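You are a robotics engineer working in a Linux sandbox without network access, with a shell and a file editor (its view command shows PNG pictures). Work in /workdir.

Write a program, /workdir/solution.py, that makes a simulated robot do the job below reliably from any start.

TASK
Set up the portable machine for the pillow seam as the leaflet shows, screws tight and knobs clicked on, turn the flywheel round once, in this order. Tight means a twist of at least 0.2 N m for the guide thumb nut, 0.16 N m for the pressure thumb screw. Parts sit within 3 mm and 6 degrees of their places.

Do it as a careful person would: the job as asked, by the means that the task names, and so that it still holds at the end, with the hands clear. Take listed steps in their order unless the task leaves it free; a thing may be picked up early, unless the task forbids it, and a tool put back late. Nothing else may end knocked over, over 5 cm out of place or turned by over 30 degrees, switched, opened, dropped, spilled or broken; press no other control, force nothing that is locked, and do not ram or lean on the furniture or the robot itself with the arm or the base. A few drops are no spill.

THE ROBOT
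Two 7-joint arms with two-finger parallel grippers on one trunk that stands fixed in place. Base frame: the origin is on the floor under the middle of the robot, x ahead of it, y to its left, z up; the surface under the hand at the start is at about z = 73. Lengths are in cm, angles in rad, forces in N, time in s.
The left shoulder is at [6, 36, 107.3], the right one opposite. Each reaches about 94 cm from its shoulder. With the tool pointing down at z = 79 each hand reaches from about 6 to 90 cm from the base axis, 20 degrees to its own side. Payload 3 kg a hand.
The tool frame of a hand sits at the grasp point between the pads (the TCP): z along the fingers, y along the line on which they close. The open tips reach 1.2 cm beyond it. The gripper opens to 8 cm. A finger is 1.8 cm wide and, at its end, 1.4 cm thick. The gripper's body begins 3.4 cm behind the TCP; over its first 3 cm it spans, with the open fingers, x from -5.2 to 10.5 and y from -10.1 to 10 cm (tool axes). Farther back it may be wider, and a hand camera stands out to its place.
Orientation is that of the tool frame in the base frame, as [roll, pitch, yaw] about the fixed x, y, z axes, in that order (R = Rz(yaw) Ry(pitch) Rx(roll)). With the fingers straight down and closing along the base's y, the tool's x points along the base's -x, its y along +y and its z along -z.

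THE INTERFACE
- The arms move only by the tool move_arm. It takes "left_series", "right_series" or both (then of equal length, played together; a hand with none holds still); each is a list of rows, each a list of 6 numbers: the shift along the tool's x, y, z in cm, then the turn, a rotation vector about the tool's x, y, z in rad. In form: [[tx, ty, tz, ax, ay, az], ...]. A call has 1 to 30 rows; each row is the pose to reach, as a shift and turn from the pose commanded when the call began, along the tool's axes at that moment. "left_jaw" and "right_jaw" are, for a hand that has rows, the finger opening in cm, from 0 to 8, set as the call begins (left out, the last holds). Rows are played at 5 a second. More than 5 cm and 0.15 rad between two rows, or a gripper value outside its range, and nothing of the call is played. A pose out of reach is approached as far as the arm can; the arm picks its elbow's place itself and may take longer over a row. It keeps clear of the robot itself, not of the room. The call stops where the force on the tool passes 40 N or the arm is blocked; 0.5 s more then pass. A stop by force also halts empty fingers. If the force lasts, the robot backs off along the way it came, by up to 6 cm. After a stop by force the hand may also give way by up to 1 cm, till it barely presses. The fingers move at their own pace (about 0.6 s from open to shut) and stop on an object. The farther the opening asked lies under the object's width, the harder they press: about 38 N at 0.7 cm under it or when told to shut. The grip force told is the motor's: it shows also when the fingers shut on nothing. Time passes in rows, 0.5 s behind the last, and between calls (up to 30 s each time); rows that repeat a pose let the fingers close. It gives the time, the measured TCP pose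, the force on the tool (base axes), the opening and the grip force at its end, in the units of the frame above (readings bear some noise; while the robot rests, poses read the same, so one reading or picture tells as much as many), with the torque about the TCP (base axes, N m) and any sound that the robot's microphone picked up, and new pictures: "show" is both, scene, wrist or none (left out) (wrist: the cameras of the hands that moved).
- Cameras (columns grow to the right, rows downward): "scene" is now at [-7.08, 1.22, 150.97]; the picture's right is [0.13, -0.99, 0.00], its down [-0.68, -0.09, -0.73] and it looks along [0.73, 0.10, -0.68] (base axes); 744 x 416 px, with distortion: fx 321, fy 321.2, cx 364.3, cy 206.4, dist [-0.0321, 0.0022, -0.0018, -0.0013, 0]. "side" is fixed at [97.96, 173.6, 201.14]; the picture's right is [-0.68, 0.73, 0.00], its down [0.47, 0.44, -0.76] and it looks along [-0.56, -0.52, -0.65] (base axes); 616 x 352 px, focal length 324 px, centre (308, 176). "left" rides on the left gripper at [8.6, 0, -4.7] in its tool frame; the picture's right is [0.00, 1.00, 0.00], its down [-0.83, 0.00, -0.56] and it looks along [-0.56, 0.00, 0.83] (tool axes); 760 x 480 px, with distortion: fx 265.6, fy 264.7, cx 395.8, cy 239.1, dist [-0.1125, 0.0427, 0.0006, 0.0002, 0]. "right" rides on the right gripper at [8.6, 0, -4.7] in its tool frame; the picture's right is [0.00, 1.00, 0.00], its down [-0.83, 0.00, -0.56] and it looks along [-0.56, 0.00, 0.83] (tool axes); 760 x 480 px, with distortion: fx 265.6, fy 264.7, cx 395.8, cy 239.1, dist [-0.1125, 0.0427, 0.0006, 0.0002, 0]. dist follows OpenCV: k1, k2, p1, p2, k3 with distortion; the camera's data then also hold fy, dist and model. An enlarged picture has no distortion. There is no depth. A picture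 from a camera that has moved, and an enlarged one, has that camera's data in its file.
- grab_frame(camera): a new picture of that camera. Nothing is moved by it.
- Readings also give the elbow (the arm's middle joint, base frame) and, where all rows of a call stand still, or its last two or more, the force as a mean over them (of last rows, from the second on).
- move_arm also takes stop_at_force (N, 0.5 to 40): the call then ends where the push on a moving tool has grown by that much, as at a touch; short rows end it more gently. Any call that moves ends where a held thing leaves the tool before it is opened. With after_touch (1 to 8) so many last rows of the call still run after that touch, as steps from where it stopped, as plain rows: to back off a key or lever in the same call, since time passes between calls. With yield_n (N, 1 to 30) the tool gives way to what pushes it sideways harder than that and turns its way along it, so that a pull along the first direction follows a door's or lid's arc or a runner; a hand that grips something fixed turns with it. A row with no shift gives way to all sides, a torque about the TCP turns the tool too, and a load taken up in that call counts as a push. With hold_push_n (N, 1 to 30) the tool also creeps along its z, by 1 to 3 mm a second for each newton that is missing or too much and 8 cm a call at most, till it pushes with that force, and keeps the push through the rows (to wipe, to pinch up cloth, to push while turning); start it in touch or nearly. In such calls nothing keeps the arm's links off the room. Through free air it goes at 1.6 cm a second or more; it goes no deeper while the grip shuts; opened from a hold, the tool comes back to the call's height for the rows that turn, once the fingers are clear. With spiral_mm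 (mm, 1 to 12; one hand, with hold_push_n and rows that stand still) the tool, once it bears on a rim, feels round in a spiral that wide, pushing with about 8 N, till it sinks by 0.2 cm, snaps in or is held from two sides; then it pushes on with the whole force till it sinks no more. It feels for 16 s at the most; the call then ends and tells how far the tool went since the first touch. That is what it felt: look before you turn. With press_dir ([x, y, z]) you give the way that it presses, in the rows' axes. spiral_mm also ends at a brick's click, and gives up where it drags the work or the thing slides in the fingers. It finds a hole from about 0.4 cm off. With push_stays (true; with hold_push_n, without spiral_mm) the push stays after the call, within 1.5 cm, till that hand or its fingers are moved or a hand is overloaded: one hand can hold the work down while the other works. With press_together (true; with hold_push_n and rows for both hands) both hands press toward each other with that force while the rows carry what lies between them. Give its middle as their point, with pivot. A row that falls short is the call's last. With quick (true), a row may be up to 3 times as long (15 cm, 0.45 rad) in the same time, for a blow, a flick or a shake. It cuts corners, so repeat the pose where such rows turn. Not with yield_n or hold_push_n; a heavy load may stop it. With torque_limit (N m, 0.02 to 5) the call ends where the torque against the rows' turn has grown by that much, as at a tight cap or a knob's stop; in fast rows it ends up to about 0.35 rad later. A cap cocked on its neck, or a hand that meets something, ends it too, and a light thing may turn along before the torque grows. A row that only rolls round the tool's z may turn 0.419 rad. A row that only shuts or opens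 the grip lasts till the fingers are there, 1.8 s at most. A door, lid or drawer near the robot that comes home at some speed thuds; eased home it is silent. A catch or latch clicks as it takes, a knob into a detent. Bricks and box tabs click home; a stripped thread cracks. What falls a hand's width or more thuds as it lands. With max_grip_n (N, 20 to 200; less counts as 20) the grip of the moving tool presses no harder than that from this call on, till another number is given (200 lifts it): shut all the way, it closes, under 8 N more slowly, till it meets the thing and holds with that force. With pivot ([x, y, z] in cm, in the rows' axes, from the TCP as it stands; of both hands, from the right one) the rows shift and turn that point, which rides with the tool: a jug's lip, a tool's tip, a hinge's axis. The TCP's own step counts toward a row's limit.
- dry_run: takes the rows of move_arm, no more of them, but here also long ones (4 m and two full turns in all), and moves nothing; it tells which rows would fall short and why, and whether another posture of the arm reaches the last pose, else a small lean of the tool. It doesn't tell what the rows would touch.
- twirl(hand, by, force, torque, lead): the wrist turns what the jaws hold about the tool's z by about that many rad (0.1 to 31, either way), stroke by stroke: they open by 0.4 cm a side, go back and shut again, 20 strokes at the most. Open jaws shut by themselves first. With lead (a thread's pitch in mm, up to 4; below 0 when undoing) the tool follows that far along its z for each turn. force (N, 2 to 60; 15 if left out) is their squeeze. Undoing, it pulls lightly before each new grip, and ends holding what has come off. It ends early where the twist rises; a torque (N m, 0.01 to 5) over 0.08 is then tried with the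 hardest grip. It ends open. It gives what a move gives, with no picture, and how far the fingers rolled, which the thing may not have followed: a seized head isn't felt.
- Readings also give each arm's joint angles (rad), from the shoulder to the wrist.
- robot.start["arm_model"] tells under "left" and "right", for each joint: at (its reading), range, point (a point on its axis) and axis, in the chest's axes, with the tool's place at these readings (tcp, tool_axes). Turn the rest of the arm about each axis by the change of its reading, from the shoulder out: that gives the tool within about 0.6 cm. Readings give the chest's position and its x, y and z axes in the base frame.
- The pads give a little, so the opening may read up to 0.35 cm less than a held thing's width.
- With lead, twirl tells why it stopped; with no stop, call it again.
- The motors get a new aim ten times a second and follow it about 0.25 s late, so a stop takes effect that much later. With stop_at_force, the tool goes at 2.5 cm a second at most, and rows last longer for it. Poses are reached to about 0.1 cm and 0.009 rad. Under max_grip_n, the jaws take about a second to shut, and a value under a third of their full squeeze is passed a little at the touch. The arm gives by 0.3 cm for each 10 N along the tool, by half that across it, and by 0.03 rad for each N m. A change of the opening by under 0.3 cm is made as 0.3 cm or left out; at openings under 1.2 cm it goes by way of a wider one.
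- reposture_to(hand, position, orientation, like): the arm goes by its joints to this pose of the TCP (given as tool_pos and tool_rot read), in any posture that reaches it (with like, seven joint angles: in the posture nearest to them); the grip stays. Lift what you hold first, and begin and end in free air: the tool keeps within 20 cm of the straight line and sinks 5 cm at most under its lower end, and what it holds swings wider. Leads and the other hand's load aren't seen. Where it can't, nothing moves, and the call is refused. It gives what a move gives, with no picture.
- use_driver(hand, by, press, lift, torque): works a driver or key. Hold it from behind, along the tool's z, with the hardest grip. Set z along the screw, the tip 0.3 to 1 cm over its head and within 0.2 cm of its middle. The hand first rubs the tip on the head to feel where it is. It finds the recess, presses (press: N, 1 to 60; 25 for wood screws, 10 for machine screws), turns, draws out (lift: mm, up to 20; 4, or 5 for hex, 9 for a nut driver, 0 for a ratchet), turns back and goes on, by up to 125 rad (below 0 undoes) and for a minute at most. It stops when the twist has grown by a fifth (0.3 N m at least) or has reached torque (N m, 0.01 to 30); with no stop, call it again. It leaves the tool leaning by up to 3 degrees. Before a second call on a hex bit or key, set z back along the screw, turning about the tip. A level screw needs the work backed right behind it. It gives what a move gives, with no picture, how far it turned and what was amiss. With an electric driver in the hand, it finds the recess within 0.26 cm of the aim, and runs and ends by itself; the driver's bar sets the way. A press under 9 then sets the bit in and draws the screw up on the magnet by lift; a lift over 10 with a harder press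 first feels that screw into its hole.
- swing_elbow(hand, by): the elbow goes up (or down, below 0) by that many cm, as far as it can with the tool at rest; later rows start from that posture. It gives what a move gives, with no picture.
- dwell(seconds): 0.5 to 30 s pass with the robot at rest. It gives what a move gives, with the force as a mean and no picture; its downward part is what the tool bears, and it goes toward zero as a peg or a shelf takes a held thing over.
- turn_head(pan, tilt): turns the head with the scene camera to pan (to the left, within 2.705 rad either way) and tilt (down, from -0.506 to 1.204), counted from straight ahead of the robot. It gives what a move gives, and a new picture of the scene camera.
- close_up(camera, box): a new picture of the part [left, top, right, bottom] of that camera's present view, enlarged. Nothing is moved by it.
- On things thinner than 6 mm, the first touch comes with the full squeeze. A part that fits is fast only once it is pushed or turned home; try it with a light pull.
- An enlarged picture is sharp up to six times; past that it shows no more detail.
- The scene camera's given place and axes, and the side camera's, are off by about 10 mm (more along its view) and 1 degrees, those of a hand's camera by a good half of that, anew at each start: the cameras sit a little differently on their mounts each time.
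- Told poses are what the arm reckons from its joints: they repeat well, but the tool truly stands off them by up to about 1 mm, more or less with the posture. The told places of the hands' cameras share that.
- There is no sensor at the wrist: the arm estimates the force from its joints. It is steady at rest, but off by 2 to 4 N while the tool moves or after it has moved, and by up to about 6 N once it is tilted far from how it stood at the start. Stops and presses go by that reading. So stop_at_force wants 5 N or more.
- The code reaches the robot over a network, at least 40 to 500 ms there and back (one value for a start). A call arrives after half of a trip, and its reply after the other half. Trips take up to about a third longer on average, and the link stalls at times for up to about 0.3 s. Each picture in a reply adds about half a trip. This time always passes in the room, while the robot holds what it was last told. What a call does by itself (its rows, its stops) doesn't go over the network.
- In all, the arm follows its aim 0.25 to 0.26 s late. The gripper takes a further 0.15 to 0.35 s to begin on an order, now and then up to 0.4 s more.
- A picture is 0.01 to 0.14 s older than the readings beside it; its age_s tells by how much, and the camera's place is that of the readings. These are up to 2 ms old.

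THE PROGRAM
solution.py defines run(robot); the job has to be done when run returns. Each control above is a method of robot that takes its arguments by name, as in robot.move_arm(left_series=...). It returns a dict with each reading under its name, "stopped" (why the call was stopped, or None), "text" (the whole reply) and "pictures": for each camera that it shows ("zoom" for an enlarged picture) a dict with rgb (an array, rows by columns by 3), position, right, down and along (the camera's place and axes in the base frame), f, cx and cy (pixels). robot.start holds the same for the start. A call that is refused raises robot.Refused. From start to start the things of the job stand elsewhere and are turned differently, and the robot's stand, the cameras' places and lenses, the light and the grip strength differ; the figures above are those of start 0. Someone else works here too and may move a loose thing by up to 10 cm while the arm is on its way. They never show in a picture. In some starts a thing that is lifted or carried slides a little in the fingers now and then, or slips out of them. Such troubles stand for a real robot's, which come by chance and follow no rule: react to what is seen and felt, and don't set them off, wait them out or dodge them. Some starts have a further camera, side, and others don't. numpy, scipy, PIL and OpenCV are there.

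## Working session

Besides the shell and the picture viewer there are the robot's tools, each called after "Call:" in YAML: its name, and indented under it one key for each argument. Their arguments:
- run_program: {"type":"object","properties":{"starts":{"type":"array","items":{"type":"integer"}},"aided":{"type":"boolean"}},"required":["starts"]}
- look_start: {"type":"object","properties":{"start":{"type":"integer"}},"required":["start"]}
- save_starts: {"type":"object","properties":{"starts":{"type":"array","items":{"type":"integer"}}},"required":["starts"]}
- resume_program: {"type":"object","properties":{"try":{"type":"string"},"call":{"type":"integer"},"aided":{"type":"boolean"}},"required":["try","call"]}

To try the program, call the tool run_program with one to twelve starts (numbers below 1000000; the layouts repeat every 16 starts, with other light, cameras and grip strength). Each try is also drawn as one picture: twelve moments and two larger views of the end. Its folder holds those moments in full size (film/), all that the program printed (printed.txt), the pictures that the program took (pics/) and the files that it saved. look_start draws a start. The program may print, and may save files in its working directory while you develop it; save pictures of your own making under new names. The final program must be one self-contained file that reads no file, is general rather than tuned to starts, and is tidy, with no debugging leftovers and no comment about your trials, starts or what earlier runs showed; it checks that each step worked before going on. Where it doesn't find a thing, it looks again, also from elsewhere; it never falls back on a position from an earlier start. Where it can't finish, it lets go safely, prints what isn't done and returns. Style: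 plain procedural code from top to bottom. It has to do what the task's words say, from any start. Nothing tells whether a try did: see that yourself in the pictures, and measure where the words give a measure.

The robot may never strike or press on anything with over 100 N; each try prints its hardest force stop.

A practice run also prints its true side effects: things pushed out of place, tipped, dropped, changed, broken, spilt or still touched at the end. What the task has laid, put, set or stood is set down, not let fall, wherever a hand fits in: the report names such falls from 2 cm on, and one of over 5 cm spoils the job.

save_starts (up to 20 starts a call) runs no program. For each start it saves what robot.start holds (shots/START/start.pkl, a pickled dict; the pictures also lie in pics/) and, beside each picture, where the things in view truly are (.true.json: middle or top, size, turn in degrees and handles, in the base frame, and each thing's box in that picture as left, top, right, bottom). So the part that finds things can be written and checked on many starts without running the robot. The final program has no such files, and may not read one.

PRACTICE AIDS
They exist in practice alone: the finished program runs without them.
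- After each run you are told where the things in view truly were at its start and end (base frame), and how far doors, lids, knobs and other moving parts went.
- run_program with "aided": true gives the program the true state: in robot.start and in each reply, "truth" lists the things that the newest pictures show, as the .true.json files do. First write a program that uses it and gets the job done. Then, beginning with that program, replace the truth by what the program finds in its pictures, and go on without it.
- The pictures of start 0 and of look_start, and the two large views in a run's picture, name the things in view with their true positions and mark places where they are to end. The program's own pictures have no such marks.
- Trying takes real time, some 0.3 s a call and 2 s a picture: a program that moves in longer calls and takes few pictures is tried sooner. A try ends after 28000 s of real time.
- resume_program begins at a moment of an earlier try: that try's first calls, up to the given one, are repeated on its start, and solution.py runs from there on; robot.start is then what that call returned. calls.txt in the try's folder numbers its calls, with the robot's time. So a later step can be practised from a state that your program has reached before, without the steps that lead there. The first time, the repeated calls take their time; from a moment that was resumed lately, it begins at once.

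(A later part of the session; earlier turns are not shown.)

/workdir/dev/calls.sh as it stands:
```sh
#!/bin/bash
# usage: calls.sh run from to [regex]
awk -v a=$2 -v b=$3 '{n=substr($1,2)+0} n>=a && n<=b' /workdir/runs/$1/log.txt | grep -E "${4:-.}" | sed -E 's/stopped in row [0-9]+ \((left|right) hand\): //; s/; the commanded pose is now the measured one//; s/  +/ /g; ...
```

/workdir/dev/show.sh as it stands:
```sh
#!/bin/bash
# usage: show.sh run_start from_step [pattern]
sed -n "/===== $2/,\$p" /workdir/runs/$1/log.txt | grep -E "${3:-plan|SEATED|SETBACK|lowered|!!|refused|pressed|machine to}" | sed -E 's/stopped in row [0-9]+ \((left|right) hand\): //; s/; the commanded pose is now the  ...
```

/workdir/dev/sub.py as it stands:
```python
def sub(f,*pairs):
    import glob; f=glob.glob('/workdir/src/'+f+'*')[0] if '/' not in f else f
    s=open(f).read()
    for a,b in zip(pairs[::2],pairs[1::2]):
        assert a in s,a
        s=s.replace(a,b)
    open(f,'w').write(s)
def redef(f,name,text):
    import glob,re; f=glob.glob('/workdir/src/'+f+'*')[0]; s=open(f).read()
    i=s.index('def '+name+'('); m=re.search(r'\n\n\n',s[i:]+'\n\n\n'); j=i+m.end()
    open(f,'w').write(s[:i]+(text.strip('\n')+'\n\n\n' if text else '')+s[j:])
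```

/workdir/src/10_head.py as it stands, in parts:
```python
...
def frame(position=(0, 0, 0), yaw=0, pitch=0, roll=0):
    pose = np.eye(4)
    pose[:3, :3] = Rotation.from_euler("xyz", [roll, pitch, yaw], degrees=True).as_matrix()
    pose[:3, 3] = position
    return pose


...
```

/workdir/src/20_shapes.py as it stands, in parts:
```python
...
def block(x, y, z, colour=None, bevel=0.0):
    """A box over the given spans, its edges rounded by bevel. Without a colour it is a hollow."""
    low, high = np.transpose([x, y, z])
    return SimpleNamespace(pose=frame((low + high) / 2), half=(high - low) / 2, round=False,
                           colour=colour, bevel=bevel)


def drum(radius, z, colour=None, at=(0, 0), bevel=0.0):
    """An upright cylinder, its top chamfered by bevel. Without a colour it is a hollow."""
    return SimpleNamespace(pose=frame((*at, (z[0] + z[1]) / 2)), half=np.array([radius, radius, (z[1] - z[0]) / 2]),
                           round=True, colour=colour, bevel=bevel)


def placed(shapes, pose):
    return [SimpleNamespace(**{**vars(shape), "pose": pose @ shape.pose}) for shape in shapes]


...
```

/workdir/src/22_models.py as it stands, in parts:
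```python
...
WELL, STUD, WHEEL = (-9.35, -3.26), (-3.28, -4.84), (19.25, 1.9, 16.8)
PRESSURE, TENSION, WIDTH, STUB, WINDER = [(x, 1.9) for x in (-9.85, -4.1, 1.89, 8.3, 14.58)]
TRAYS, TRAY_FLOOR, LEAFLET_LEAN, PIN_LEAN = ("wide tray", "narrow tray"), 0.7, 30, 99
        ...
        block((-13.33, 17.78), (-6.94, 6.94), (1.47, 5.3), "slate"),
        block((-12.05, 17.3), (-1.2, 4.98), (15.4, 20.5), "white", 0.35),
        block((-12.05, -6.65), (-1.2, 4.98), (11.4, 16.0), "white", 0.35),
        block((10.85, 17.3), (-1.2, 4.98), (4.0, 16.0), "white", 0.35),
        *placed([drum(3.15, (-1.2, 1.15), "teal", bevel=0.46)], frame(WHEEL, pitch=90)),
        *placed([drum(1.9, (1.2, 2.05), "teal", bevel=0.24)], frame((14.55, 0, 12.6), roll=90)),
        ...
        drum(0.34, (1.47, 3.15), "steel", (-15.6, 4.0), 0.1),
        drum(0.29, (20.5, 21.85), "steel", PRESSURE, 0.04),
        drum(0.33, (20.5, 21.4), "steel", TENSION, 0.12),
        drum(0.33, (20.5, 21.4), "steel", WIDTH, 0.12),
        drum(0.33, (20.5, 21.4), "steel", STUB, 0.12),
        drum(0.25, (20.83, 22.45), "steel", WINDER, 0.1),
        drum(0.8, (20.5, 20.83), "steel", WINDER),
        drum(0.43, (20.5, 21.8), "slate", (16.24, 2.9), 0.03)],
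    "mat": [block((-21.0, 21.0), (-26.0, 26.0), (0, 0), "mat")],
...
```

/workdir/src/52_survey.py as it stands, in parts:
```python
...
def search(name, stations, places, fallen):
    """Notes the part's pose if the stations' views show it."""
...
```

View /workdir/pics/a.png

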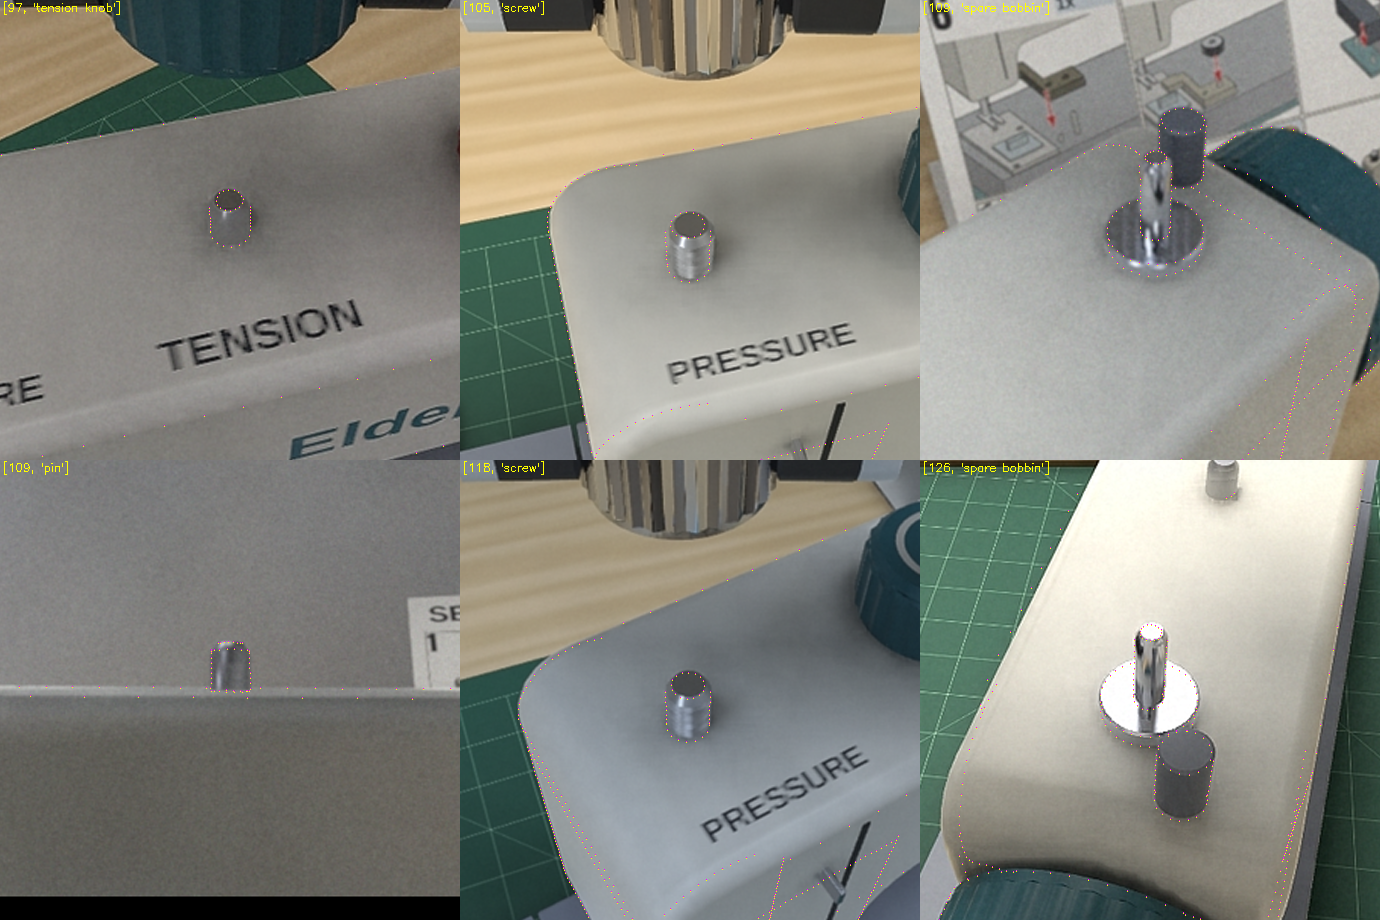

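```bash
cd /workdir; sed -i 's/17\.30/17.70/g; s/2\.02/1.52/g; s/2\.01/1.51/g; s/10\.301/10.801/g; s/15\.301/16.201/g; s/18\.501/19.001/g; s/21\.75/21.63/' dev/t_head.py; python3 dev/t_head.py; for s in 97 105 109 114 117 123 124 126; do echo "== $s";  sed -n "/===== pin/,/===== felt/p" runs/032_start$s/log.txt | grep -E "plan|lowered|pressed|!!|SEATED" | tail -6 | sed -E 's/  +/ /g; s/\[ /[/g; s/ \]/]/g; s/^\[[0-9]+ [0-9]+s\] //' | cut -c1-140; done
```

```text
[block((-10.801, 16.201), (-1.19, 4.92), (15.4, 20.5), "white", 0.30),
        block((-12.37, -6.67), (-1.19, 4.92), (11.4, 19.001), "white", 0.30),
        block((10.93, 17.79), (-1.19, 4.92), (4.0, 19.001), "white", 0.30),
        *placed([drum(1.29, (-2.8, 2.8), "white")], frame((1.29-12.37, 1.9, 20.5-1.29), roll=90)),
        *placed([drum(1.25, (-2.8, 2.8), "white")], frame((17.79-1.25, 1.9, 20.5-1.25), roll=90)),
        *placed([drum(3.13, (-1.33, 1.15), "teal", bevel=0.46)], frame((19.25,1.9,16.79), pitch=90)),
        drum(0.39, (20.5, 21.63), "steel", (-9.9,1.9), 0.10),
        drum(0.34, (20.5, 21.34), "steel", (-4.1,1.9), 0.12),
        drum(0.34, (20.5, 21.34), "steel", (1.9,1.9), 0.12),
        drum(0.34, (20.5, 21.33), "steel", (8.3,1.9), 0.13),
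        drum(0.26, (20.78, 22.38), "steel", (14.7,1.9), 0.09),
        drum(0.84, (20.5, 20.78), "steel", (14.7,1.9)),
        drum(0.43, (20.5, 21.78), "slate", (16.38, 2.87), 0.03)] 0.54828984
== 97
plan pin r(70,-42) y-136 t-43 m5.3 r(63,-11) y-21 t50 m5.6 True
lowered [-0.05 -0.02 0.93] [0.0, 1.9, -1.4] ERR [0.41 -0.14 0.08] tilt 1/2
pressed 8 [0.25 -0.11 0.55] [-1.3, 1.4, -0.8] ): it sank and bears again [': [0.28, -0.08, -0.38]']
lowered [0.25 -0.11 0.55] [-0.4, 1.2, -0.8] ERR [0.68 -0.44 -0.] tilt 1/6
pressed 28 [0.25 -0.12 0.23] [-2.4, -1.2, 27.7] []
SEATED pin 0.68 [-0.03 0.1 0.26 0.9 0.56 -0.] true [0.08 -0.29 0.35] yaw 258 tilt 6
== 105
lowered [-0.14 0.05 0.84] [-8.2, 2.4, -1.2] ERR [-0.1 -0.26 -0.01] tilt 1/1
pressed 8 [-0.13 0.09 0.54] [-6.1, 0.4, 2.9] ): it sank and bears again ['h: [-0.01, 0.0, -0.11]']
lowered [-0.13 0.09 0.54] [-2.7, 2.0, 0.1] ERR [-0.11 -0.22 -0.] tilt 1/1
!! move_arm snap []
pressed 28 [-0.13 0.09 0.08] [-14.6, -2.3, 28.8] ['heard: snap']
SEATED pin 0.75 [-0.18 -0.01 -0.02 -0.4 0.36 0.] true [0. -0. 0.05] yaw -78 tilt 1
== 109
plan pin r(40,-41) y-10 t-34 m5.3 r(69,-9) y12 t65 m3.4 True
lowered [0.06 -0.08 0.82] [0.2, -3.0, -1.6] ERR [0.46 0.21 0.02] tilt 1/7
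pressed 8 [-0.01 -0.02 0.42] [1.1, -3.0, -2.3] ): it sank and bears again [': [-0.05, 0.05, -0.19]', '1, the hardest at 40 N']
lowered [-0.01 -0.02 0.42] [1.0, -2.2, -1.6] ERR [0.67 0.21 0.02] tilt 1/16
pressed 28 [-0.01 -0.02 0.2] [2.4, -1.1, 27.5] ['1, the hardest at 40 N']
SEATED pin 0.70 [0. 0.03 0.03 0.63 1.89 0.] true [0.07 -1.02 0.25] yaw 108 tilt 16
== 114
plan pin r(51,-12) y-177 t-49 m6.0 r(72,-4) y-0 t50 m5.9 True
lowered [0.04 -0. 0.61] [-1.4, -2.3, -1.6] ERR [0.51 -0.06 0.06] tilt 0/6
pressed 8 [0.06 0.02 0.51] [-0.1, 0.1, -2.2] ): it sank and bears again ['uch: [0.0, 0.0, -0.07]']
lowered [0.06 0.01 0.51] [-0.2, -0.7, -1.0] ERR [0.49 -0.06 -0.03] tilt 0/6
pressed 28 [0.09 0.03 0.25] [-4.5, -4.0, 26.9] []
SEATED pin 0.80 [0.01 0.08 0.06 4.53 0.48 -0.] true [0. -0.4 0.15] yaw 252 tilt 6
== 117
lowered [0.03 0.14 0.64] [0.6, 3.3, -0.1] ERR [0.47 -0.24 0.07] tilt 1/7
pressed 8 [0.02 0.14 0.4] [-1.5, 1.8, 0.4] ): it sank and bears again ['h: [-0.01, 0.0, -0.21]']
lowered [0.02 0.14 0.4] [0.0, 2.1, -1.0] ERR [0.46 -0.13 0.03] tilt 1/6
!! move_arm snap []
pressed 28 [0.07 0.12 0.04] [-0.9, -0.4, 28.4] ['heard: snap']
SEATED pin 0.76 [-0.19 -0.02 0.22 4.49 0.14 -0.] true [0.03 -0.18 0.05] yaw -72 tilt 3
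== 123
plan pin r(75,-34) y-174 t-34 m4.8 r(72,1) y-1 t65 m4.8 True
lowered [0. 0.07 0.41] [0.9, 5.0, 1.1] ERR [0.3 0.01 -0.15] tilt 4/2
!! move_arm snap []
pressed 28 [-0.01 0.09 -0.27] [-1.2, 4.6, 27.0] ['heard: snap']
SEATED pin 0.79 [-0.24 -0.04 -0.02 1.46 -0.04 0.] true [-0.03 0.04 0.05] yaw 252 tilt 0
== 124
plan pin r(61,-19) y3 t-49 m6.7 r(65,10) y-18 t50 m5.7 True
lowered [0.14 -0.03 0.55] [-0.3, 0.7, 0.6] ERR [0.15 -0.11 -0.1] tilt 1/1
!! move_arm snap []
pressed 28 [0.14 -0.05 0.03] [-2.4, -4.4, 28.9] ['heard: snap']
SEATED pin 0.89 [-0.05 -0.04 0.06 0.4 -0.71 0.] true [-0.06 -0.07 0.05] yaw 287 tilt 1
== 126
lowered [-0.03 0.05 0.95] [-2.6, 0.7, -0.5] ERR [-0.15 0.09 0.11] tilt 5/0
pressed 8 [0.03 0.25 0.75] [-2.9, 0.3, -1.7] ): it sank and bears again ['ch: [0.0, 0.01, -0.03]']
lowered [0.03 0.25 0.75] [-2.6, 0.5, -1.7] ERR [0. 0.1 0.11] tilt 5/3
!! move_arm snap []
pressed 28 [0.06 0.21 0.09] [-2.7, -2.5, 28.4] ['heard: snap']
SEATED pin 0.96 [-0.2 0. 0.03 0.7 -0.64 -0.] true [0. 0.02 0.05] yaw 260 tilt 0
```

```bash
cd /workdir; python3 - <<'EOF'
exec(open('dev/sub.py').read())
sub('22','''        block((-12.05, 17.3), (-1.2, 4.98), (15.4, 20.5), "white", 0.35),
        block((-12.05, -6.65), (-1.2, 4.98), (11.4, 16.0), "white", 0.35),
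        block((10.85, 17.3), (-1.2, 4.98), (4.0, 16.0), "white", 0.35),
''','''        block((-11.3, 16.75), (-1.19, 4.94), (15.4, 20.5), "white", 0.3),
        block((-12.37, -6.67), (-1.19, 4.94), (11.4, 19.5), "white", 0.3),
        block((10.93, 17.8), (-1.19, 4.94), (4.0, 19.5), "white", 0.3),
        *placed([drum(1.25, (-2.8, 2.8), "white")], frame((-11.12, 1.9, 19.25), roll=90)),
        *placed([drum(1.25, (-2.8, 2.8), "white")], frame((16.55, 1.9, 19.25), roll=90)),
''','(-9.85, -4.1, 1.89, 8.3, 14.58)','(-9.9, -4.1, 1.9, 8.3, 14.7)',
'drum(3.15, (-1.2, 1.15)','drum(3.14, (-1.3, 1.15)',
'''        drum(0.29, (20.5, 21.85), "steel", PRESSURE, 0.04),
        drum(0.33, (20.5, 21.4), "steel", TENSION, 0.12),
        drum(0.33, (20.5, 21.4), "steel", WIDTH, 0.12),
        drum(0.33, (20.5, 21.4), "steel", STUB, 0.12),
        drum(0.25, (20.83, 22.45), "steel", WINDER, 0.1),
        drum(0.8, (20.5, 20.83), "steel", WINDER),
        drum(0.43, (20.5, 21.8), "slate", (16.24, 2.9), 0.03)],''','''        drum(0.39, (20.5, 21.65), "steel", PRESSURE, 0.1),
        *[drum(0.34, (20.5, 21.35), "steel", at, 0.12) for at in (TENSION, WIDTH, STUB)],
        drum(0.26, (20.8, 22.4), "steel", WINDER, 0.09),
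        drum(0.84, (20.5, 20.8), "steel", WINDER),
        drum(0.43, (20.5, 21.8), "slate", (16.38, 2.87), 0.03)],''')
EOF
W=150 dev/show.sh 032_start122 nut "." | grep -v "in hand\|posture\|route\|seen" | awk 'NR<=22 || (NR%12==0 && NR<90) || NR>=90' | head -44
```

```text
[359 568s] ===== nut
[360 571s] plan nut l(53,38) y-60 t28 m6.9 l(58,7) y-26 t28 m6.2 True
[372 596s] gripped 2.5 2.56
[378 604s] machine 0.75 [-0.04 -0.06 -0.04 -0. -0.01 -0.08] ERR [-0.13 -0.12 0.09] yaw 0.1
[380 606s] machine 0.73 [0.01 0.01 -0.01 -0.01 -0.01 0.07] ERR [-0.12 -0.14 0.08] yaw 0.1
[382 611s] machine 0.71 [-0.01 -0.02 0.02 -0.01 -0.02 -0.07] ERR [-0.14 -0.13 0.1] yaw 0.1
[387 619s] stopped row 10 (left hand): the force on the tool changed [-1.2, 0.2, 1.2] short by [0.05 0.06 -0.23]
[387 619s] lowered [-0.08 -0.02 0.08] [-1.2, 0.2, 1.2] ERR [-0.15 -0.1 0.18] tilt 0/0
[389 623s] stroke 1.27 [-4.9, 5.9, 1.4] [-0.08 -0.14 0.] yaw 53 tilt 0 [63.3, 3.1, 84.2] -103.0
[393 632s] stroke 0.15 [-1.8, 1.4, -0.5] [-0.11 -0.05 0.] yaw 45 tilt 0 [63.3, 3.1, 84.2] -103.0
[397 642s] stroke 0.10 [-1.2, 0.6, -0.3] [-0.11 -0.05 0.] yaw 38 tilt 0 [63.3, 2.6, 84.2] -103.0
[401 651s] stroke 0.04 [-1.4, 0.2, 0.8] [-0.11 -0.05 0.] yaw 3 tilt 0 [63.3, 2.6, 84.2] -103.0
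[405 661s] stroke 0.00 [-2.2, 2.4, -2.0] [-0.11 -0.05 0.] yaw -31 tilt 0 [63.3, 2.8, 84.2] -103.0
[409 670s] stroke -0.08 [-2.4, 0.9, -0.5] [-0.11 -0.05 0.] yaw -62 tilt 0 [63.2, 2.9, 84.2] -103.0
[413 679s] stroke 0.04 [-1.4, 2.5, -1.7] [-0.01 -0.02 0.] yaw 264 tilt 0 [63.2, 3.0, 84.2] -103.0
[417 689s] stroke 0.06 [-1.2, 1.7, 0.5] [-0.11 -0.05 -0.1] yaw 229 tilt 0 [63.2, 3.0, 84.2] -103.0
[421 698s] stroke 0.12 [-3.0, 0.1, 1.3] [-0.11 -0.05 -0.1] yaw 199 tilt 0 [63.2, 2.9, 84.2] -103.0
[425 708s] stroke 0.13 [-1.7, -0.4, -0.2] [0.01 -0.12 -0.1] yaw 183 tilt 0 [63.3, 2.9, 84.2] -103.0
[429 717s] stroke 0.14 [-1.1, 2.0, 0.4] [0.01 -0.12 -0.1] yaw 182 tilt 0 [63.3, 2.8, 84.2] -103.0
[433 726s] stroke 0.08 [-1.0, 0.9, 0.5] [0.01 -0.12 -0.1] yaw 151 tilt 0 [63.3, 2.8, 84.2] -103.0
[437 736s] stroke 0.08 [-0.9, 2.7, 0.4] [0.01 -0.12 -0.1] yaw 118 tilt 0 [63.3, 2.8, 84.2] -103.0
[441 746s] stroke 0.06 [-1.1, 1.1, 0.3] [-0.08 -0.14 -0.1] yaw 84 tilt 0 [63.3, 2.8, 84.2] -103.0
[449 765s] stroke 0.04 [-2.3, -0.7, 0.0] [0.01 -0.12 -0.1] yaw 14 tilt 0 [63.3, 2.9, 84.2] -103.0
[497 879s] stroke 0.10 [-0.4, 0.8, 0.1] [-0.01 -0.02 -0.2] yaw 4 tilt 0 [63.3, 2.9, 84.2] -103.0
[545 995s] stroke 0.12 [-2.4, -0.7, 0.1] [-0.11 -0.05 -0.3] yaw 63 tilt 0 [63.4, 2.8, 84.2] -103.0
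[593 1109s] stroke 0.07 [-3.3, 1.1, -0.5] [-0.05 -0.01 -0.4] yaw 78 tilt 0 [63.4, 2.9, 84.2] -104.0
[641 1220s] stroke 0.06 [-2.3, 0.2, -0.3] [-0.02 -0.11 -0.5] yaw 87 tilt 0 [63.3, 2.9, 84.2] -104.0
[690 1314s] found nut 0.63 ERR [-1.5 5.64 -5.33] tilt 90/0
[726 1409s] plan up nut r(46,15) y-3 t-43 m5.1 r(49,9) y-11 t28 m6.4
[729 1431s] stopped row 6 (right hand): the force on the tool passed [-1.0, -1.6, 2.5] short by [0. -0.04 -8.13]
[729 1431s] SETBACK the right hand met something on its way
[747 1448s] found nut 0.72 ERR [-0.86 4.92 -5.5] tilt 79/0
[747 1448s] plan up nut r(46,15) y7 t-39 m5.8 r(49,9) y-11 t28 m6.4
[750 1468s] stopped row 6 (right hand): the force on the tool passed [0.5, -0.8, -1.7] short by [-0.92 -0.24 -7.25]
[750 1468s] SETBACK the right hand met something on its way
[761 1482s] swing off [0.459, -0.07, 0.112, 2.121, 0.152, 1.318, 0.515] [0.62 -0.07 -0.04 2.12 0.14 1.32 0.52] None
[768 1485s] found nut 0.77 ERR [-0.84 5.49 -6.27] tilt 81/0
[768 1485s] plan up nut l(46,16) y-179 t11 m4.0 l(52,40) y124 t-58 m3.8
[770 1523s] stopped row 7 (left hand): the force on the tool passed i [-0.5, 1.4, 0.1] short by [-0.93 -0.12 -3.07]
[770 1523s] SETBACK the left hand met something on its way
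[787 1539s] found nut 0.49 ERR [-1.38 7.29 -5.01] tilt 62/0
[795 1551s] found nut 0.38 ERR [-1.51 8.39 -5.58] tilt 0/0
[803 1565s] found nut 0.22 ERR [15.52 -10.16 -0.51] tilt 90/0
[874 1618s] found nut 0.24 ERR [18.96 -11.6 15.15] tilt 90/0
```

```bash
cd /workdir; for s in 122 97 100 105 109 114 117 118 123 124 126; do echo -n "$s: "; grep "stroke " runs/032_start$s/log.txt | python3 -c "
import sys,re
L=[(float(re.search(r'stroke (\S+)',l)[1]),int(re.search(r'yaw (-?\d+)',l)[1])) for l in sys.stdin]
d=[(L[i-1][1]-L[i][1]+20)%360-20 for i in range(1,len(L))]
print(len(L),'total',sum(d),'first %.2f'%L[0][0],'tail',' '.join('%d:%.2f'%(d[i-1],L[i][0]) for i in range(len(L)-7,len(L))),'max early %.2f'%max(l[0] for l in L[1:-7]))"; done; W=170 dev/calls.sh 032_start122 665 676; W=170 dev/calls.sh 032_start122 387 389
```

```text
122: 70 total 1940 first 1.27 tail 33:0.06 34:0.08 36:0.15 15:0.17 26:0.12 26:0.16 37:0.07 max early 0.17
97: 54 total 2202 first -0.03 tail 0:0.11 0:0.18 3:0.13 0:0.22 0:0.16 0:0.21 2:0.29 max early 0.30
100: 40 total 2156 first 0.02 tail 60:0.01 60:0.02 61:-0.03 50:-0.04 1:0.12 1:-0.11 0:-0.06 max early 0.08
105: 43 total 2167 first 0.02 tail 54:0.00 37:0.23 12:0.11 0:-0.16 1:0.23 0:-0.15 0:0.16 max early 0.14
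109: 54 total 2153 first 0.01 tail 1:0.20 0:0.08 1:0.18 0:0.25 0:0.09 1:0.29 0:0.31 max early 0.28
114: 49 total 2157 first 0.01 tail 1:0.15 1:0.16 0:0.15 1:0.22 0:0.28 1:0.09 0:0.17 max early 0.34
117: 47 total 2157 first 0.01 tail 0:0.25 1:0.12 0:0.15 1:0.30 0:-0.04 1:0.19 0:0.27 max early 0.27
118: 44 total 2159 first -0.02 tail 0:0.09 2:-0.20 1:-0.17 0:-0.01 1:-0.09 0:-0.05 0:-0.09 max early 0.25
123: 43 total 2154 first 0.01 tail 47:0.13 2:0.14 1:0.12 1:0.39 0:0.35 1:0.30 0:0.27 max early 0.10
124: 46 total 2152 first 0.03 tail 32:-0.05 34:0.10 35:-0.26 37:0.00 29:0.27 4:0.02 1:0.02 max early 0.17
126: 51 total 2155 first 0.19 tail 1:0.30 0:0.22 1:0.11 0:-0.03 1:0.23 0:0.08 1:0.27 max early 0.25
[665 1278s] stroke 0.07 [-1.9, 0.2, -0.1] [-0.01 -0.02 -0.5] yaw 273 tilt 0 [63.3, 2.9, 84.2] -103.0
[668 1286s] SETBACK the nut does not come tight
[669 1288s] route (array([10.12, 8.57]), 10)
[671 1293s] stopped row 3 (left hand): the force on the tool passed i [-1.6, -0.5, -11.8] short by [0.22 -0.14 -2.86]
[671 1293s] SETBACK the left hand met something on its way
[671 1293s] route None
[672 1296s] stopped row 7 (left hand): the held thing left the tool; [-7.6, 2.7, -0.6] short by [-0.05 -0.08 18.04]
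[672 1296s] SETBACK the left hand met something on its way
[387 619s] stopped row 10 (left hand): the force on the tool changed [-1.2, 0.2, 1.2] short by [0.05 0.06 -0.23]
[387 619s] lowered [-0.08 -0.02 0.08] [-1.2, 0.2, 1.2] ERR [-0.15 -0.1 0.18] tilt 0/0
[389 623s] stroke 1.27 [-4.9, 5.9, 1.4] [-0.08 -0.14 0.] yaw 53 tilt 0 [63.3, 3.1, 84.2] -103.0
```

```bash
cd /workdir; sed -n 60,132p src/40_arm.py; cat src/42_plan.py
```

```text
    return np.array(postures[1:]), margin


def obstacles(*but):
    return [shape for shape in known_shapes(*but) if shape.colour]


def standing(shapes):
    """Those that stand out over the trays' floors."""
    return [shape for shape in shapes if shape.pose[2, 3] + shape.half[2] > now.table + 0.9 or shape.half[0] < 9]


def clearance(points, shapes, enough=3.0):
    """For each set of points, how near it comes to the shapes."""
    gaps, centres = np.full(len(points), enough), points.mean(1)
    radii = length(points - centres[:, None]).max(1)
    for shape in shapes:
        near = distance_to(shape, centres) - radii < np.where(gaps > 0, gaps, -np.inf)
        if near.any():
            gaps[near] = np.minimum(gaps[near], distance_to(shape, points[near]).min(1))
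    return gaps


def carry_all(poses, points):
    return points @ poses[:, :3, :3].swapaxes(1, 2) + poses[:, None, :3, 3]


def hand_room(poses, opening, shapes):
    """How much room the fingers and the rest of the hand have at each pose."""
    fingers = carry_all(poses, np.vstack([skin_of(shape, 0.45) for shape in hand_shapes(opening)[:6]]))
    body = carry_all(poses, np.vstack([skin_of(shape, 1.1) for shape in hand_shapes(opening)[6:]]))
    grounded = np.minimum(clearance(fingers, shapes), fingers[..., 2].min(1) - now.table) < -0.2
    return (np.where(grounded, -1, clearance(fingers + 0.25 * UP, standing(shapes))),
            np.minimum(clearance(body, shapes), body[..., 2].min(1) - now.table))


def other(hand):
    return HANDS[hand == "left"]


def forearm_room(hand, angles, shapes):
    """How far the arm stays from the shapes, the table and the other hand in each posture."""
    tools, points, axes = arm_frames(hand, angles)
    elbow, wrist, flange, inward = points[:, 3], points[:, 5], points[:, 6], (8.2 if hand == "right" else -8.2) * axes[:, 5]
    balls = np.stack([flange, *(wrist + part * (elbow - wrist) + side * inward * (1 - part)
                                for part in (0, 0.15, 0.3, 0.5, 0.75, 1) for side in (0, 1))], 1)
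    apart = length(np.hstack([balls[..., :2], tools[:, None, :2, 3]]) - PARKED[other(hand)]).min(1) - 18
    return np.min([clearance(balls, shapes, 10.0), balls[..., 2].min(1) - now.table, apart], 0) - 5.5


def rate_paths(paths, opening, shapes, hands=HANDS):
    """Rates ways out from a place. paths[i] lists tool poses from that place to the travel height.

    For each hand that can follow one, yields an approach: its merit, both its ends, the posture at its top and the
    room that the fingers have.
    """
    fingers, body = np.full((2, len(paths)), 3.0)
    for poses in paths.swapaxes(0, 1):
        free = (fingers > 0) & (body > 0.1)
        if free.any():
            fingers[free], body[free] = np.minimum((fingers[free], body[free]), hand_room(poses[free], opening, shapes))
    numbers = np.flatnonzero((fingers > 0) & (body > 0.1))
    for hand in hands if len(numbers) else ():
        angles, margin, room = postures_for(hand, paths[numbers, 0]), 0.4, 3.0
        for poses in paths[numbers].swapaxes(0, 1):
            angles, margins = solve_arm(hand, poses, angles, 5)
            margin, room = np.minimum(margin, margins), np.minimum(room, forearm_room(hand, angles, shapes))
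        for i in np.flatnonzero((margin > 0.1) & (room > 0.3)):
            merit = 3 * min(fingers[numbers[i]], 0.8) + 1.5 * np.sqrt(body[numbers[i]]) + 0.3 * room[i] + 6 * margin[i]
            yield SimpleNamespace(hand=hand, number=numbers[i], merit=merit - 0.2 * abs(angles[i, [2, 4, 6]]).sum(),
                                  tool=paths[numbers[i], 0], top=paths[numbers[i], -1], posture=angles[i], room=fingers[numbers[i]])


# ---------------------------------------------------------------- planning

def make_grip(width, at, facing, tilt, tip):
    """The tool's pose in the part's frame, and the part's width there."""
    lean = np.radians(tilt)
    pose = pointing_down((*at, tip + 1.2 * np.cos(lean) + 0.65 * abs(np.sin(lean))), facing, tilt)
    return shifted(pose, (0, -0.45 * np.sign(tilt) * (abs(tilt) > 40), 0)), width


def seating_grips(name):
    way = STEPS[name]
    grips = [make_grip(way.width, way.at, way.facing, tilt, tip) for tip in way.tips for tilt in way.tilts]
    if name == "pin":
        grips.append(make_grip(*way.other[:3], 30, way.other[3]))
    return grips


def carrying_grips(name):
    """Grips for moving a part about. If none of the usual ones gets at it, also odd ones, high enough for a tray's rim."""
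    way = STEPS[name]
    holds = list(filter(None, [(way.width, way.at, way.facing, way.tips[-1]), way.other]))
    tilts = (0, 15, 30, -20) + (50, -50, 75, -75, 99, -99) * (name == "pin")
    flips = (0, 180) if len(equal_turns(name)) == 1 else (0,)
    for more_tilts, least_tip in (((), 0), ((22, -30, 40), 0), ((22, -30, 40), 0.68)):
        grips = [make_grip(width, at, facing + flip, tilt, max(tip, least_tip))
                 for width, at, facing, tip in holds for tilt in tilts + more_tilts for flip in flips]
        if approaches(name, now.poses[name], grips):
            break
    return grips


def all_round_grips(name):
    """Grips on a part's main body from every side, for one that has fallen over."""
    body, grips = solids(name)[0], []
    sides = [frame(yaw=90)] if body.round else [frame(yaw=yaw) for yaw in (0, 90, 180, 270)] + [frame(roll=90), frame(roll=-90)]
    for past, side, along, tilt in product((0.45, 0.15), sides, (-2.7, 2.7) if body.half[1] > 4 else (0,), range(0, 360, 10)):
        pose = body.pose @ frame((0, along, 0)) @ side @ frame(pitch=tilt) @ frame((past - 1.2) * UP)
        width = round(2 * abs(side[:3, 1]) @ body.half, 2)
        if 2 < width < 6 and distance_to(hand_shapes(width)[6], carry(inverse(pose), skin(name))).min() > 0.8:
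            grips.append((pose, width))
    return grips


def height_of(pose):
    """How high over the table the lowest part of the hand is at this tool pose."""
    return carry(pose, [(0, 0, 0), (10.6, 0, -5), (-5.2, 0, -4.6), (0, 10.4, -3.4), (0, -10.4, -3.4)])[:, 2].min() - now.table


def way_out(pose, *offsets):
    """Tool poses from a place by way of the offsets and then up to the travel height; from far out, also inward."""
    path = [pose] + [shifted(pose, offset) for offset in offsets]
    climb = np.array([min(0.4 * (76 - path[-1][0, 3]), 0), 0, max(TRAVEL - height_of(path[-1]), 3)])
    return path + [shifted(path[-1], climb * (part ** 2, 0, part)) for part in (0.15, 0.35, 0.65, 1)]


def way_up(hand):
    """The way from where a hand is to the travel height: straight up, or first out from under the machine's arm."""
    ways = [way_out(tool(hand), part / 4, part / 2, part)[1:]
            for part in [(0, 0, 0.5), (0, -6, 0.5), (0, -12, 0.5)] @ now.poses.get("machine", frame())[:3, :3].T]
    return max(ways, key=lambda way: min(np.min(hand_room(np.array(way[2:]), 4, obstacles())), 0.5))


def with_grip(approach, grip, offsets):
    """Completes an approach by the pose of the part, the opening of the fingers and the offsets of its way out."""
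    vars(approach).update(part=approach.tool @ inverse(grip[0]), width=grip[1], offsets=offsets,
                          opening=round(grip[1] + SLACK + min(approach.room, 1.0), 1))
    return approach


def approaches(name, pose, grips, offsets=(), hands=HANDS):
    """The best way for each hand and grip to a part at this pose: {(hand, number of the grip): approach}."""
    best = {}
    for width in {width for _, width in grips}:
        tools = [(number, pose @ frame(yaw=turn) @ grip[0]) for number, grip in enumerate(grips) if grip[1] == width
                 for turn in equal_turns(name)]
        tools = [(number, at) for number, at in tools if at[2, 2] < 0 and abs(at[2, 1]) < 0.2]
        paths = np.reshape([way_out(at, *offsets) for _, at in tools], (-1, len(offsets) + 5, 4, 4))
        for way in rate_paths(paths, width + SLACK, obstacles(name), hands):
            key = way.hand, tools[way.number][0]
            way.merit -= 1.5 * key[1] / len(grips) + 4 * abs(way.tool[2, 1])
            if key not in best or way.merit > best[key].merit:
                best[key] = with_grip(way, grips[key[1]], offsets)
    if not best and not offsets and floor_under(pose[:3, 3]) > now.table + 1:
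        return approaches(name, pose, grips, (1.5 * UP, 1.5 * UP + now.poses["machine"][:3, :3] @ (0, -8, 2)), hands)
    return best


def seat_approaches(name, grips, hands=HANDS):
    way = STEPS[name]
    lifted = (way.rise - way.sinks) * UP
    return approaches(name, shifted(seat_of(name), way.sinks * UP), grips,
                      (lifted, lifted + now.poses["machine"][:3, :3] @ way.away), hands)


def best_pair(takes, puts):
    """The merit, take and put of the best transfer that keeps to one hand and one grip."""
    pairs = [(takes[key].merit + puts[key].merit, takes[key], puts[key]) for key in takes if key in puts]
    return max(pairs, key=lambda pair: pair[0], default=None)


def free_spots(name, pose):
    """Places on the table or the trays where there is room for a part now at this pose, the handiest first."""
    places = grid((40, 85), (-45, 70), 3.0).reshape(-1, 2)
    radius = length(skin(name) - middle(name)).max()
    places = places[on_bench(places - (radius + 1.5, 0)) & on_bench(places + (0, radius + 1.5))]
    spots = np.array([(*place, floor_under(place)) for place in places])
    room = clearance(spots[:, None] + 0.3 * UP, standing(obstacles(name)), 12.0) - radius
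    here = (pose[:2, 3] + now.poses["machine"][:2, 3] + (50, 0)) / 3
    chosen = []
    for i in np.argsort(length(places - here) - 3 * np.minimum(room, 6) + 2 * np.maximum(places[:, 0] - 65, 0)):
        if room[i] > 1.5 and all(length(spots[i] - spot) > 7 for spot in chosen):
            chosen.append(spots[i])
    return chosen


def resting_poses(name, spot, leans):
    """Ways to lay a part down at a spot."""
    for lean in leans + (PIN_LEAN,) * (name == "pin"):
        lying = frame(pitch=lean) @ frame(-middle(name))
        lift = -carry(lying, skin(name))[:, 2].min()
        for turn in (0,) if is_round(name) and not lean else (0, 45, -45, 90, -90, 135, -135, 180):
            yield frame(spot + lift * UP, yaw_of(now.poses["machine"]) + turn) @ lying


def plan_move(name, grips, worth=lambda pose: 1.0, leans=(0,)):
    """The take and put that lay a part down at a free spot. worth rates its pose there, or gives None for a useless one."""
    takes, found = approaches(name, now.poses[name], grips), []
    for spot in free_spots(name, now.poses[name]) if takes else ():
        for pose in resting_poses(name, spot, leans):
            merit = worth(pose)
            pair = merit and best_pair(takes, approaches(name, pose, grips, hands={hand for hand, _ in takes}))
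            if pair:
                found.append((pair[0] + merit, *pair[1:]))
        if len(found) >= 4:
            break
    if not found:
        raise Setback(f"no hand can bring the {name} to its place")
    return max(found, key=lambda entry: entry[0])[1:]


def plan_transfer(name):
    """The take and put that bring a part to its seat, or else to a spot for a new grip; and whether it is the seat."""
    grips = seating_grips(name)
    seats = seat_approaches(name, grips)

    def direct(pose):
        return best_pair(approaches(name, pose, grips, hands={hand for hand, _ in seats}), seats) or (None,)

    merit, *pair = direct(now.poses[name])
    return (*pair, True) if pair else (*plan_move(name, carrying_grips(name), lambda pose: direct(pose)[0]), False)


def plan_put_aside():
    """A free spot at which the load can be set down as it is held: upright if that can be, or else as it comes."""
    load = now.load
    for leans, spot in product(((0,), (12,), (90, 180), (25, 78, 110, 155)), free_spots(load.name, load_pose())):
        puts = [put for pose in resting_poses(load.name, spot, leans)
                for put in approaches(load.name, pose, [(inverse(load.held), load.width)], hands=[load.hand]).values()]
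        if puts:
            return max(puts, key=lambda put: put.merit)
    raise Setback(f"there is no room to set the {load.name} down")


def meeting_ways(name, giver, given, taken):
    """Approaches of both hands to a part in the air between them, with these grips; None if they can't meet so."""
    toward = (0, -1 if giver == "left" else 1, 0)
    facing = from_twist(np.r_[0, 0, 0, Rotation.align_vectors([toward], [given[0][:3, 2] - taken[0][:3, 2]])[0].as_rotvec()])
    for x, height in product((48, 58), (20, 38)):
        poses = [frame((x, 5, now.table + height), yaw, spin) @ facing for yaw in (0, 25, -25) for spin in range(0, 360, 30)]
        ways = [{}, {}]
        for found, hand, grip in zip(ways, (giver, other(giver)), (given, taken)):
            paths = np.array([way_out(at, -16 * at[:3, 2]) for at in poses @ grip[0]])
            for way in rate_paths(paths, grip[1] + SLACK, obstacles(name), [hand]):
                found[way.number] = with_grip(way, grip, (-16 * way.tool[:3, 2],))
        pair = best_pair(*ways)
        if pair:
            return pair[1:]
    return None


def plan_handover(name):
    """How one hand takes a part that has fallen over, and passes it to the other, which gets it by its top."""
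    grips, aloft, options = all_round_grips(name), frame((now.table + 50) * UP), []
    from_top = [(frame(yaw=turn) @ pose, width) for pose, width in grips for turn in equal_turns(name)[::6]
                if pose[2, 2] < -0.9 and hand_room(shifted(pose, (now.table - 0.2) * UP)[None], width, [])[0] > 0]
    for (_, number), take in approaches(name, now.poses[name], grips).items():
        giver = placed(hand_shapes(take.width), aloft @ grips[number][0])
        for pose, width in from_top:
            fingers, body = np.min(hand_room(aloft @ pose @ [frame(), frame(-2 * UP)], width, giver), 1)
            if fingers > 0.3 and body > 0.8:
                options.append((take.merit + 3 * min(fingers, 1) + body - 10 * pose[2, 2], take, grips[number], (pose, width)))
    for _, take, given, taken in sorted(options, key=lambda option: -option[0])[:20]:
        ways = meeting_ways(name, take.hand, given, taken)
        if ways:
            return take, *ways
    raise Setback(f"no hand can turn the {name} over")


def low_route(way_in):
    """Tool poses that carry the load low over the bench to where a way in begins. None if the arm can't follow."""
    load, first, last, shapes = now.load, tool(now.load.hand), way_in[0], obstacles()
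    body, least = carry(load.held, skin(load.name)), to_twist(last @ inverse(first)) * (0, 0, 0, 1, 1, 1)
    for level, bend, turn in product(range(7, TRAVEL, 3), (0, -8), (least, least - 2 * np.pi * unit(least))):
        start, end = (pose[:3, 3] + max(now.table + level - carry(pose, body)[:, 2].min(), 0) * UP for pose in (first, last))
        parts = np.linspace(0, 1, int(max(length(end - start) / 2.5, length(turn) / 0.12)) + 2)
        path = np.array([from_twist(part * turn) @ first for part in parts])
        path[:, :3, 3] = np.linspace(start, end, len(path)) + np.outer(np.sin(np.pi * parts), (bend, 0, 0))
        if bend and not on_bench(path[:, :2, 3] - (3, 0)).all():
            continue
        room = np.min([clearance(carry_all(path, body), shapes), *hand_room(path, load.opening, shapes)], 0)
        if room.min() >= np.clip(room[[0, -1]].min() - 0.05, 0.1, 1.8):
            postures, margin = follow(load.hand, [*path, *way_in], joints(load.hand))
            if margin > 0.15 and forearm_room(load.hand, postures, shapes).min() > 1:
                return path
    return None


def rehearse(machine):
    """Plans the job with the machine at this pose. Returns its merit and the parts that it would shut in."""
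    real, now.poses = now.poses, {**now.poses, "machine": machine}
    merit, shut_in = 0 if plan_flywheel() else -999, []
    for name in filter(real.__contains__, STEPS) if not merit else ():
        try:
            take, put, seated = plan_transfer(name)
            merit += min(take.merit - 5, 0) + (min(put.merit - 4, 0) if seated else -2)
        except Setback:
            if approaches(name, real[name], carrying_grips(name)) or not seat_approaches(name, seating_grips(name)):
                merit -= 100
            else:
                shut_in.append(name)
        now.poses[name] = seat_of(name)
    now.poses = real
    return merit - sum(6 if approaches(name, real[name], carrying_grips(name)) else 100 for name in shut_in), shut_in


def plan_flywheel():
    """The approach to the flywheel, and the tool's pose on the machine as a stroke begins."""
    hub, out = frame(WHEEL, pitch=-90), 8 * now.poses["machine"][:3, 0]
    rolls = [[hub @ frame(yaw=first - part * STROKE) for part in (1, 0.5, 0)] for first in range(0, 360, 20)]
    paths = np.array([[*tools[:2], *way_out(tools[2], out)] for tools in now.poses["machine"] @ rolls])
    way = max(rate_paths(paths, 8, obstacles()), key=lambda way: way.merit, default=None)
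    return way and (way, rolls[way.number][2])


def machine_places():
    """Places for the machine, its front toward the robot; the handiest first."""
    poses = np.array([frame((x, y, now.table), yaw) for x in range(56, 77, 2) for y in range(-16, 30)
                      for yaw in (-90, -80, -70, -100, -110)])
    foot = carry_all(poses, skin_of(SHAPES["machine"][2], 1.5))
    free = (clearance(foot, obstacles("machine")) > 1.2) & on_bench(foot[..., :2] - (3, 0)).all(1)
    poses = np.array([now.poses["machine"], *poses[free]])
    over = carry_all(inverse(poses), np.array([pose[:3, 3] + 12 * UP for name, pose in now.poses.items() if name in STEPS]))
    gaps = np.min([distance_to(shape, over) for shape in solids("machine")], 0)
    stretch = length(carry_all(poses, np.array([(*WELL, 0)]))[:, 0, :2] - now.arms["left"].points[0, :2])
    cost = (0.4 * abs(stretch - 62) + 0.1 * abs(poses[:, 1, 3]) + 0.1 * abs(np.array([*map(yaw_of, poses)]) + 90)
            + 0.05 * np.sum(np.maximum(14 - gaps, 0) ** 2, 1))
    cost[0] -= 3
    tried = []
    for pose in poses[np.argsort(cost)]:
        if all(length(to_twist(inverse(pose) @ other) * (1, 1, 1, 15, 15, 15)) > 3 for other in tried):
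            tried.append(pose)
            yield pose


def plan_machine_move(last, highest):
    """How to take the machine by its arm, and its poses on the way to last, lifted as little as may be."""
    first, shapes = now.poses["machine"], obstacles("machine")
    hull = np.vstack([skin_of(shape, 1.2) for shape in solids("machine")[:6]])
    grips = [make_grip(HANDLE.width, HANDLE.at, flip, tilt, HANDLE.tips[0]) for tilt in HANDLE.tilts for flip in (0, 180)]
    takes = sorted(approaches("machine", first, grips).values(), key=lambda take: -take.merit)
    least, shift = yaw_of(inverse(first) @ last), last[:3, 3] - first[:3, 3]
    turns = (least, least - np.copysign(360, least))[:1 + int(abs(least) > 120)]
    for lift, turn, bend in product(np.arange(2, highest, 1.2), turns, [(0, 0, 0), (-4, 0, 0), (0, -4, 0), (0, 4, 0)]):
        path = np.array([frame(first[:3, 3] + part * shift + np.sin(np.pi * part) * np.array(bend) + lift * UP,
                               yaw_of(first) + part * turn) for part in np.linspace(0, 1, 25)])
        for take in takes if clearance(carry_all(path, hull), shapes).min() > 1.5 else ():
            tools = np.array([first, *path, last, shifted(last, 12 * UP)]) @ inverse(first) @ take.tool
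            if follow(take.hand, tools, take.posture)[1] > 0.2:
                return take, path
    return None


def choose_machine_place():
    """A place for the machine, and the parts that have to be fetched from behind it beforehand."""
    rated = []
    for count, place in zip(range(40), machine_places()):
        if np.allclose(place, now.poses["machine"]) or plan_machine_move(place, 4.5 + count):
            rated.append((*rehearse(place), place))
            log("place", place[:2, 3], "%.0f %.1f" % (yaw_of(place), rated[-1][0]), rated[-1][1])  # DEBUG
        if sum(merit > -100 for merit, _, _ in rated) >= 5:
            break
    if not rated:
        raise Setback("there is no room to turn the machine")
    _, shut_in, place = max(rated, key=lambda entry: entry[0])
    return place, shut_in


def plan_fetch(name, machine):
    """The take and put that bring a part to where it can be reached once the machine stands at this pose."""
    hull = placed(solids("machine"), machine)

    def worth(pose):
        real, now.poses = now.poses, {**now.poses, "machine": machine, name: pose}
        free = clearance(carry(pose, skin(name))[None], hull, 6.0)[0] > 5
        merits = [take.merit for take in approaches(name, pose, carrying_grips(name)).values()] if free else []
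        now.poses = real
        return max(merits, default=None)

    return plan_move(name, carrying_grips(name), worth)
```

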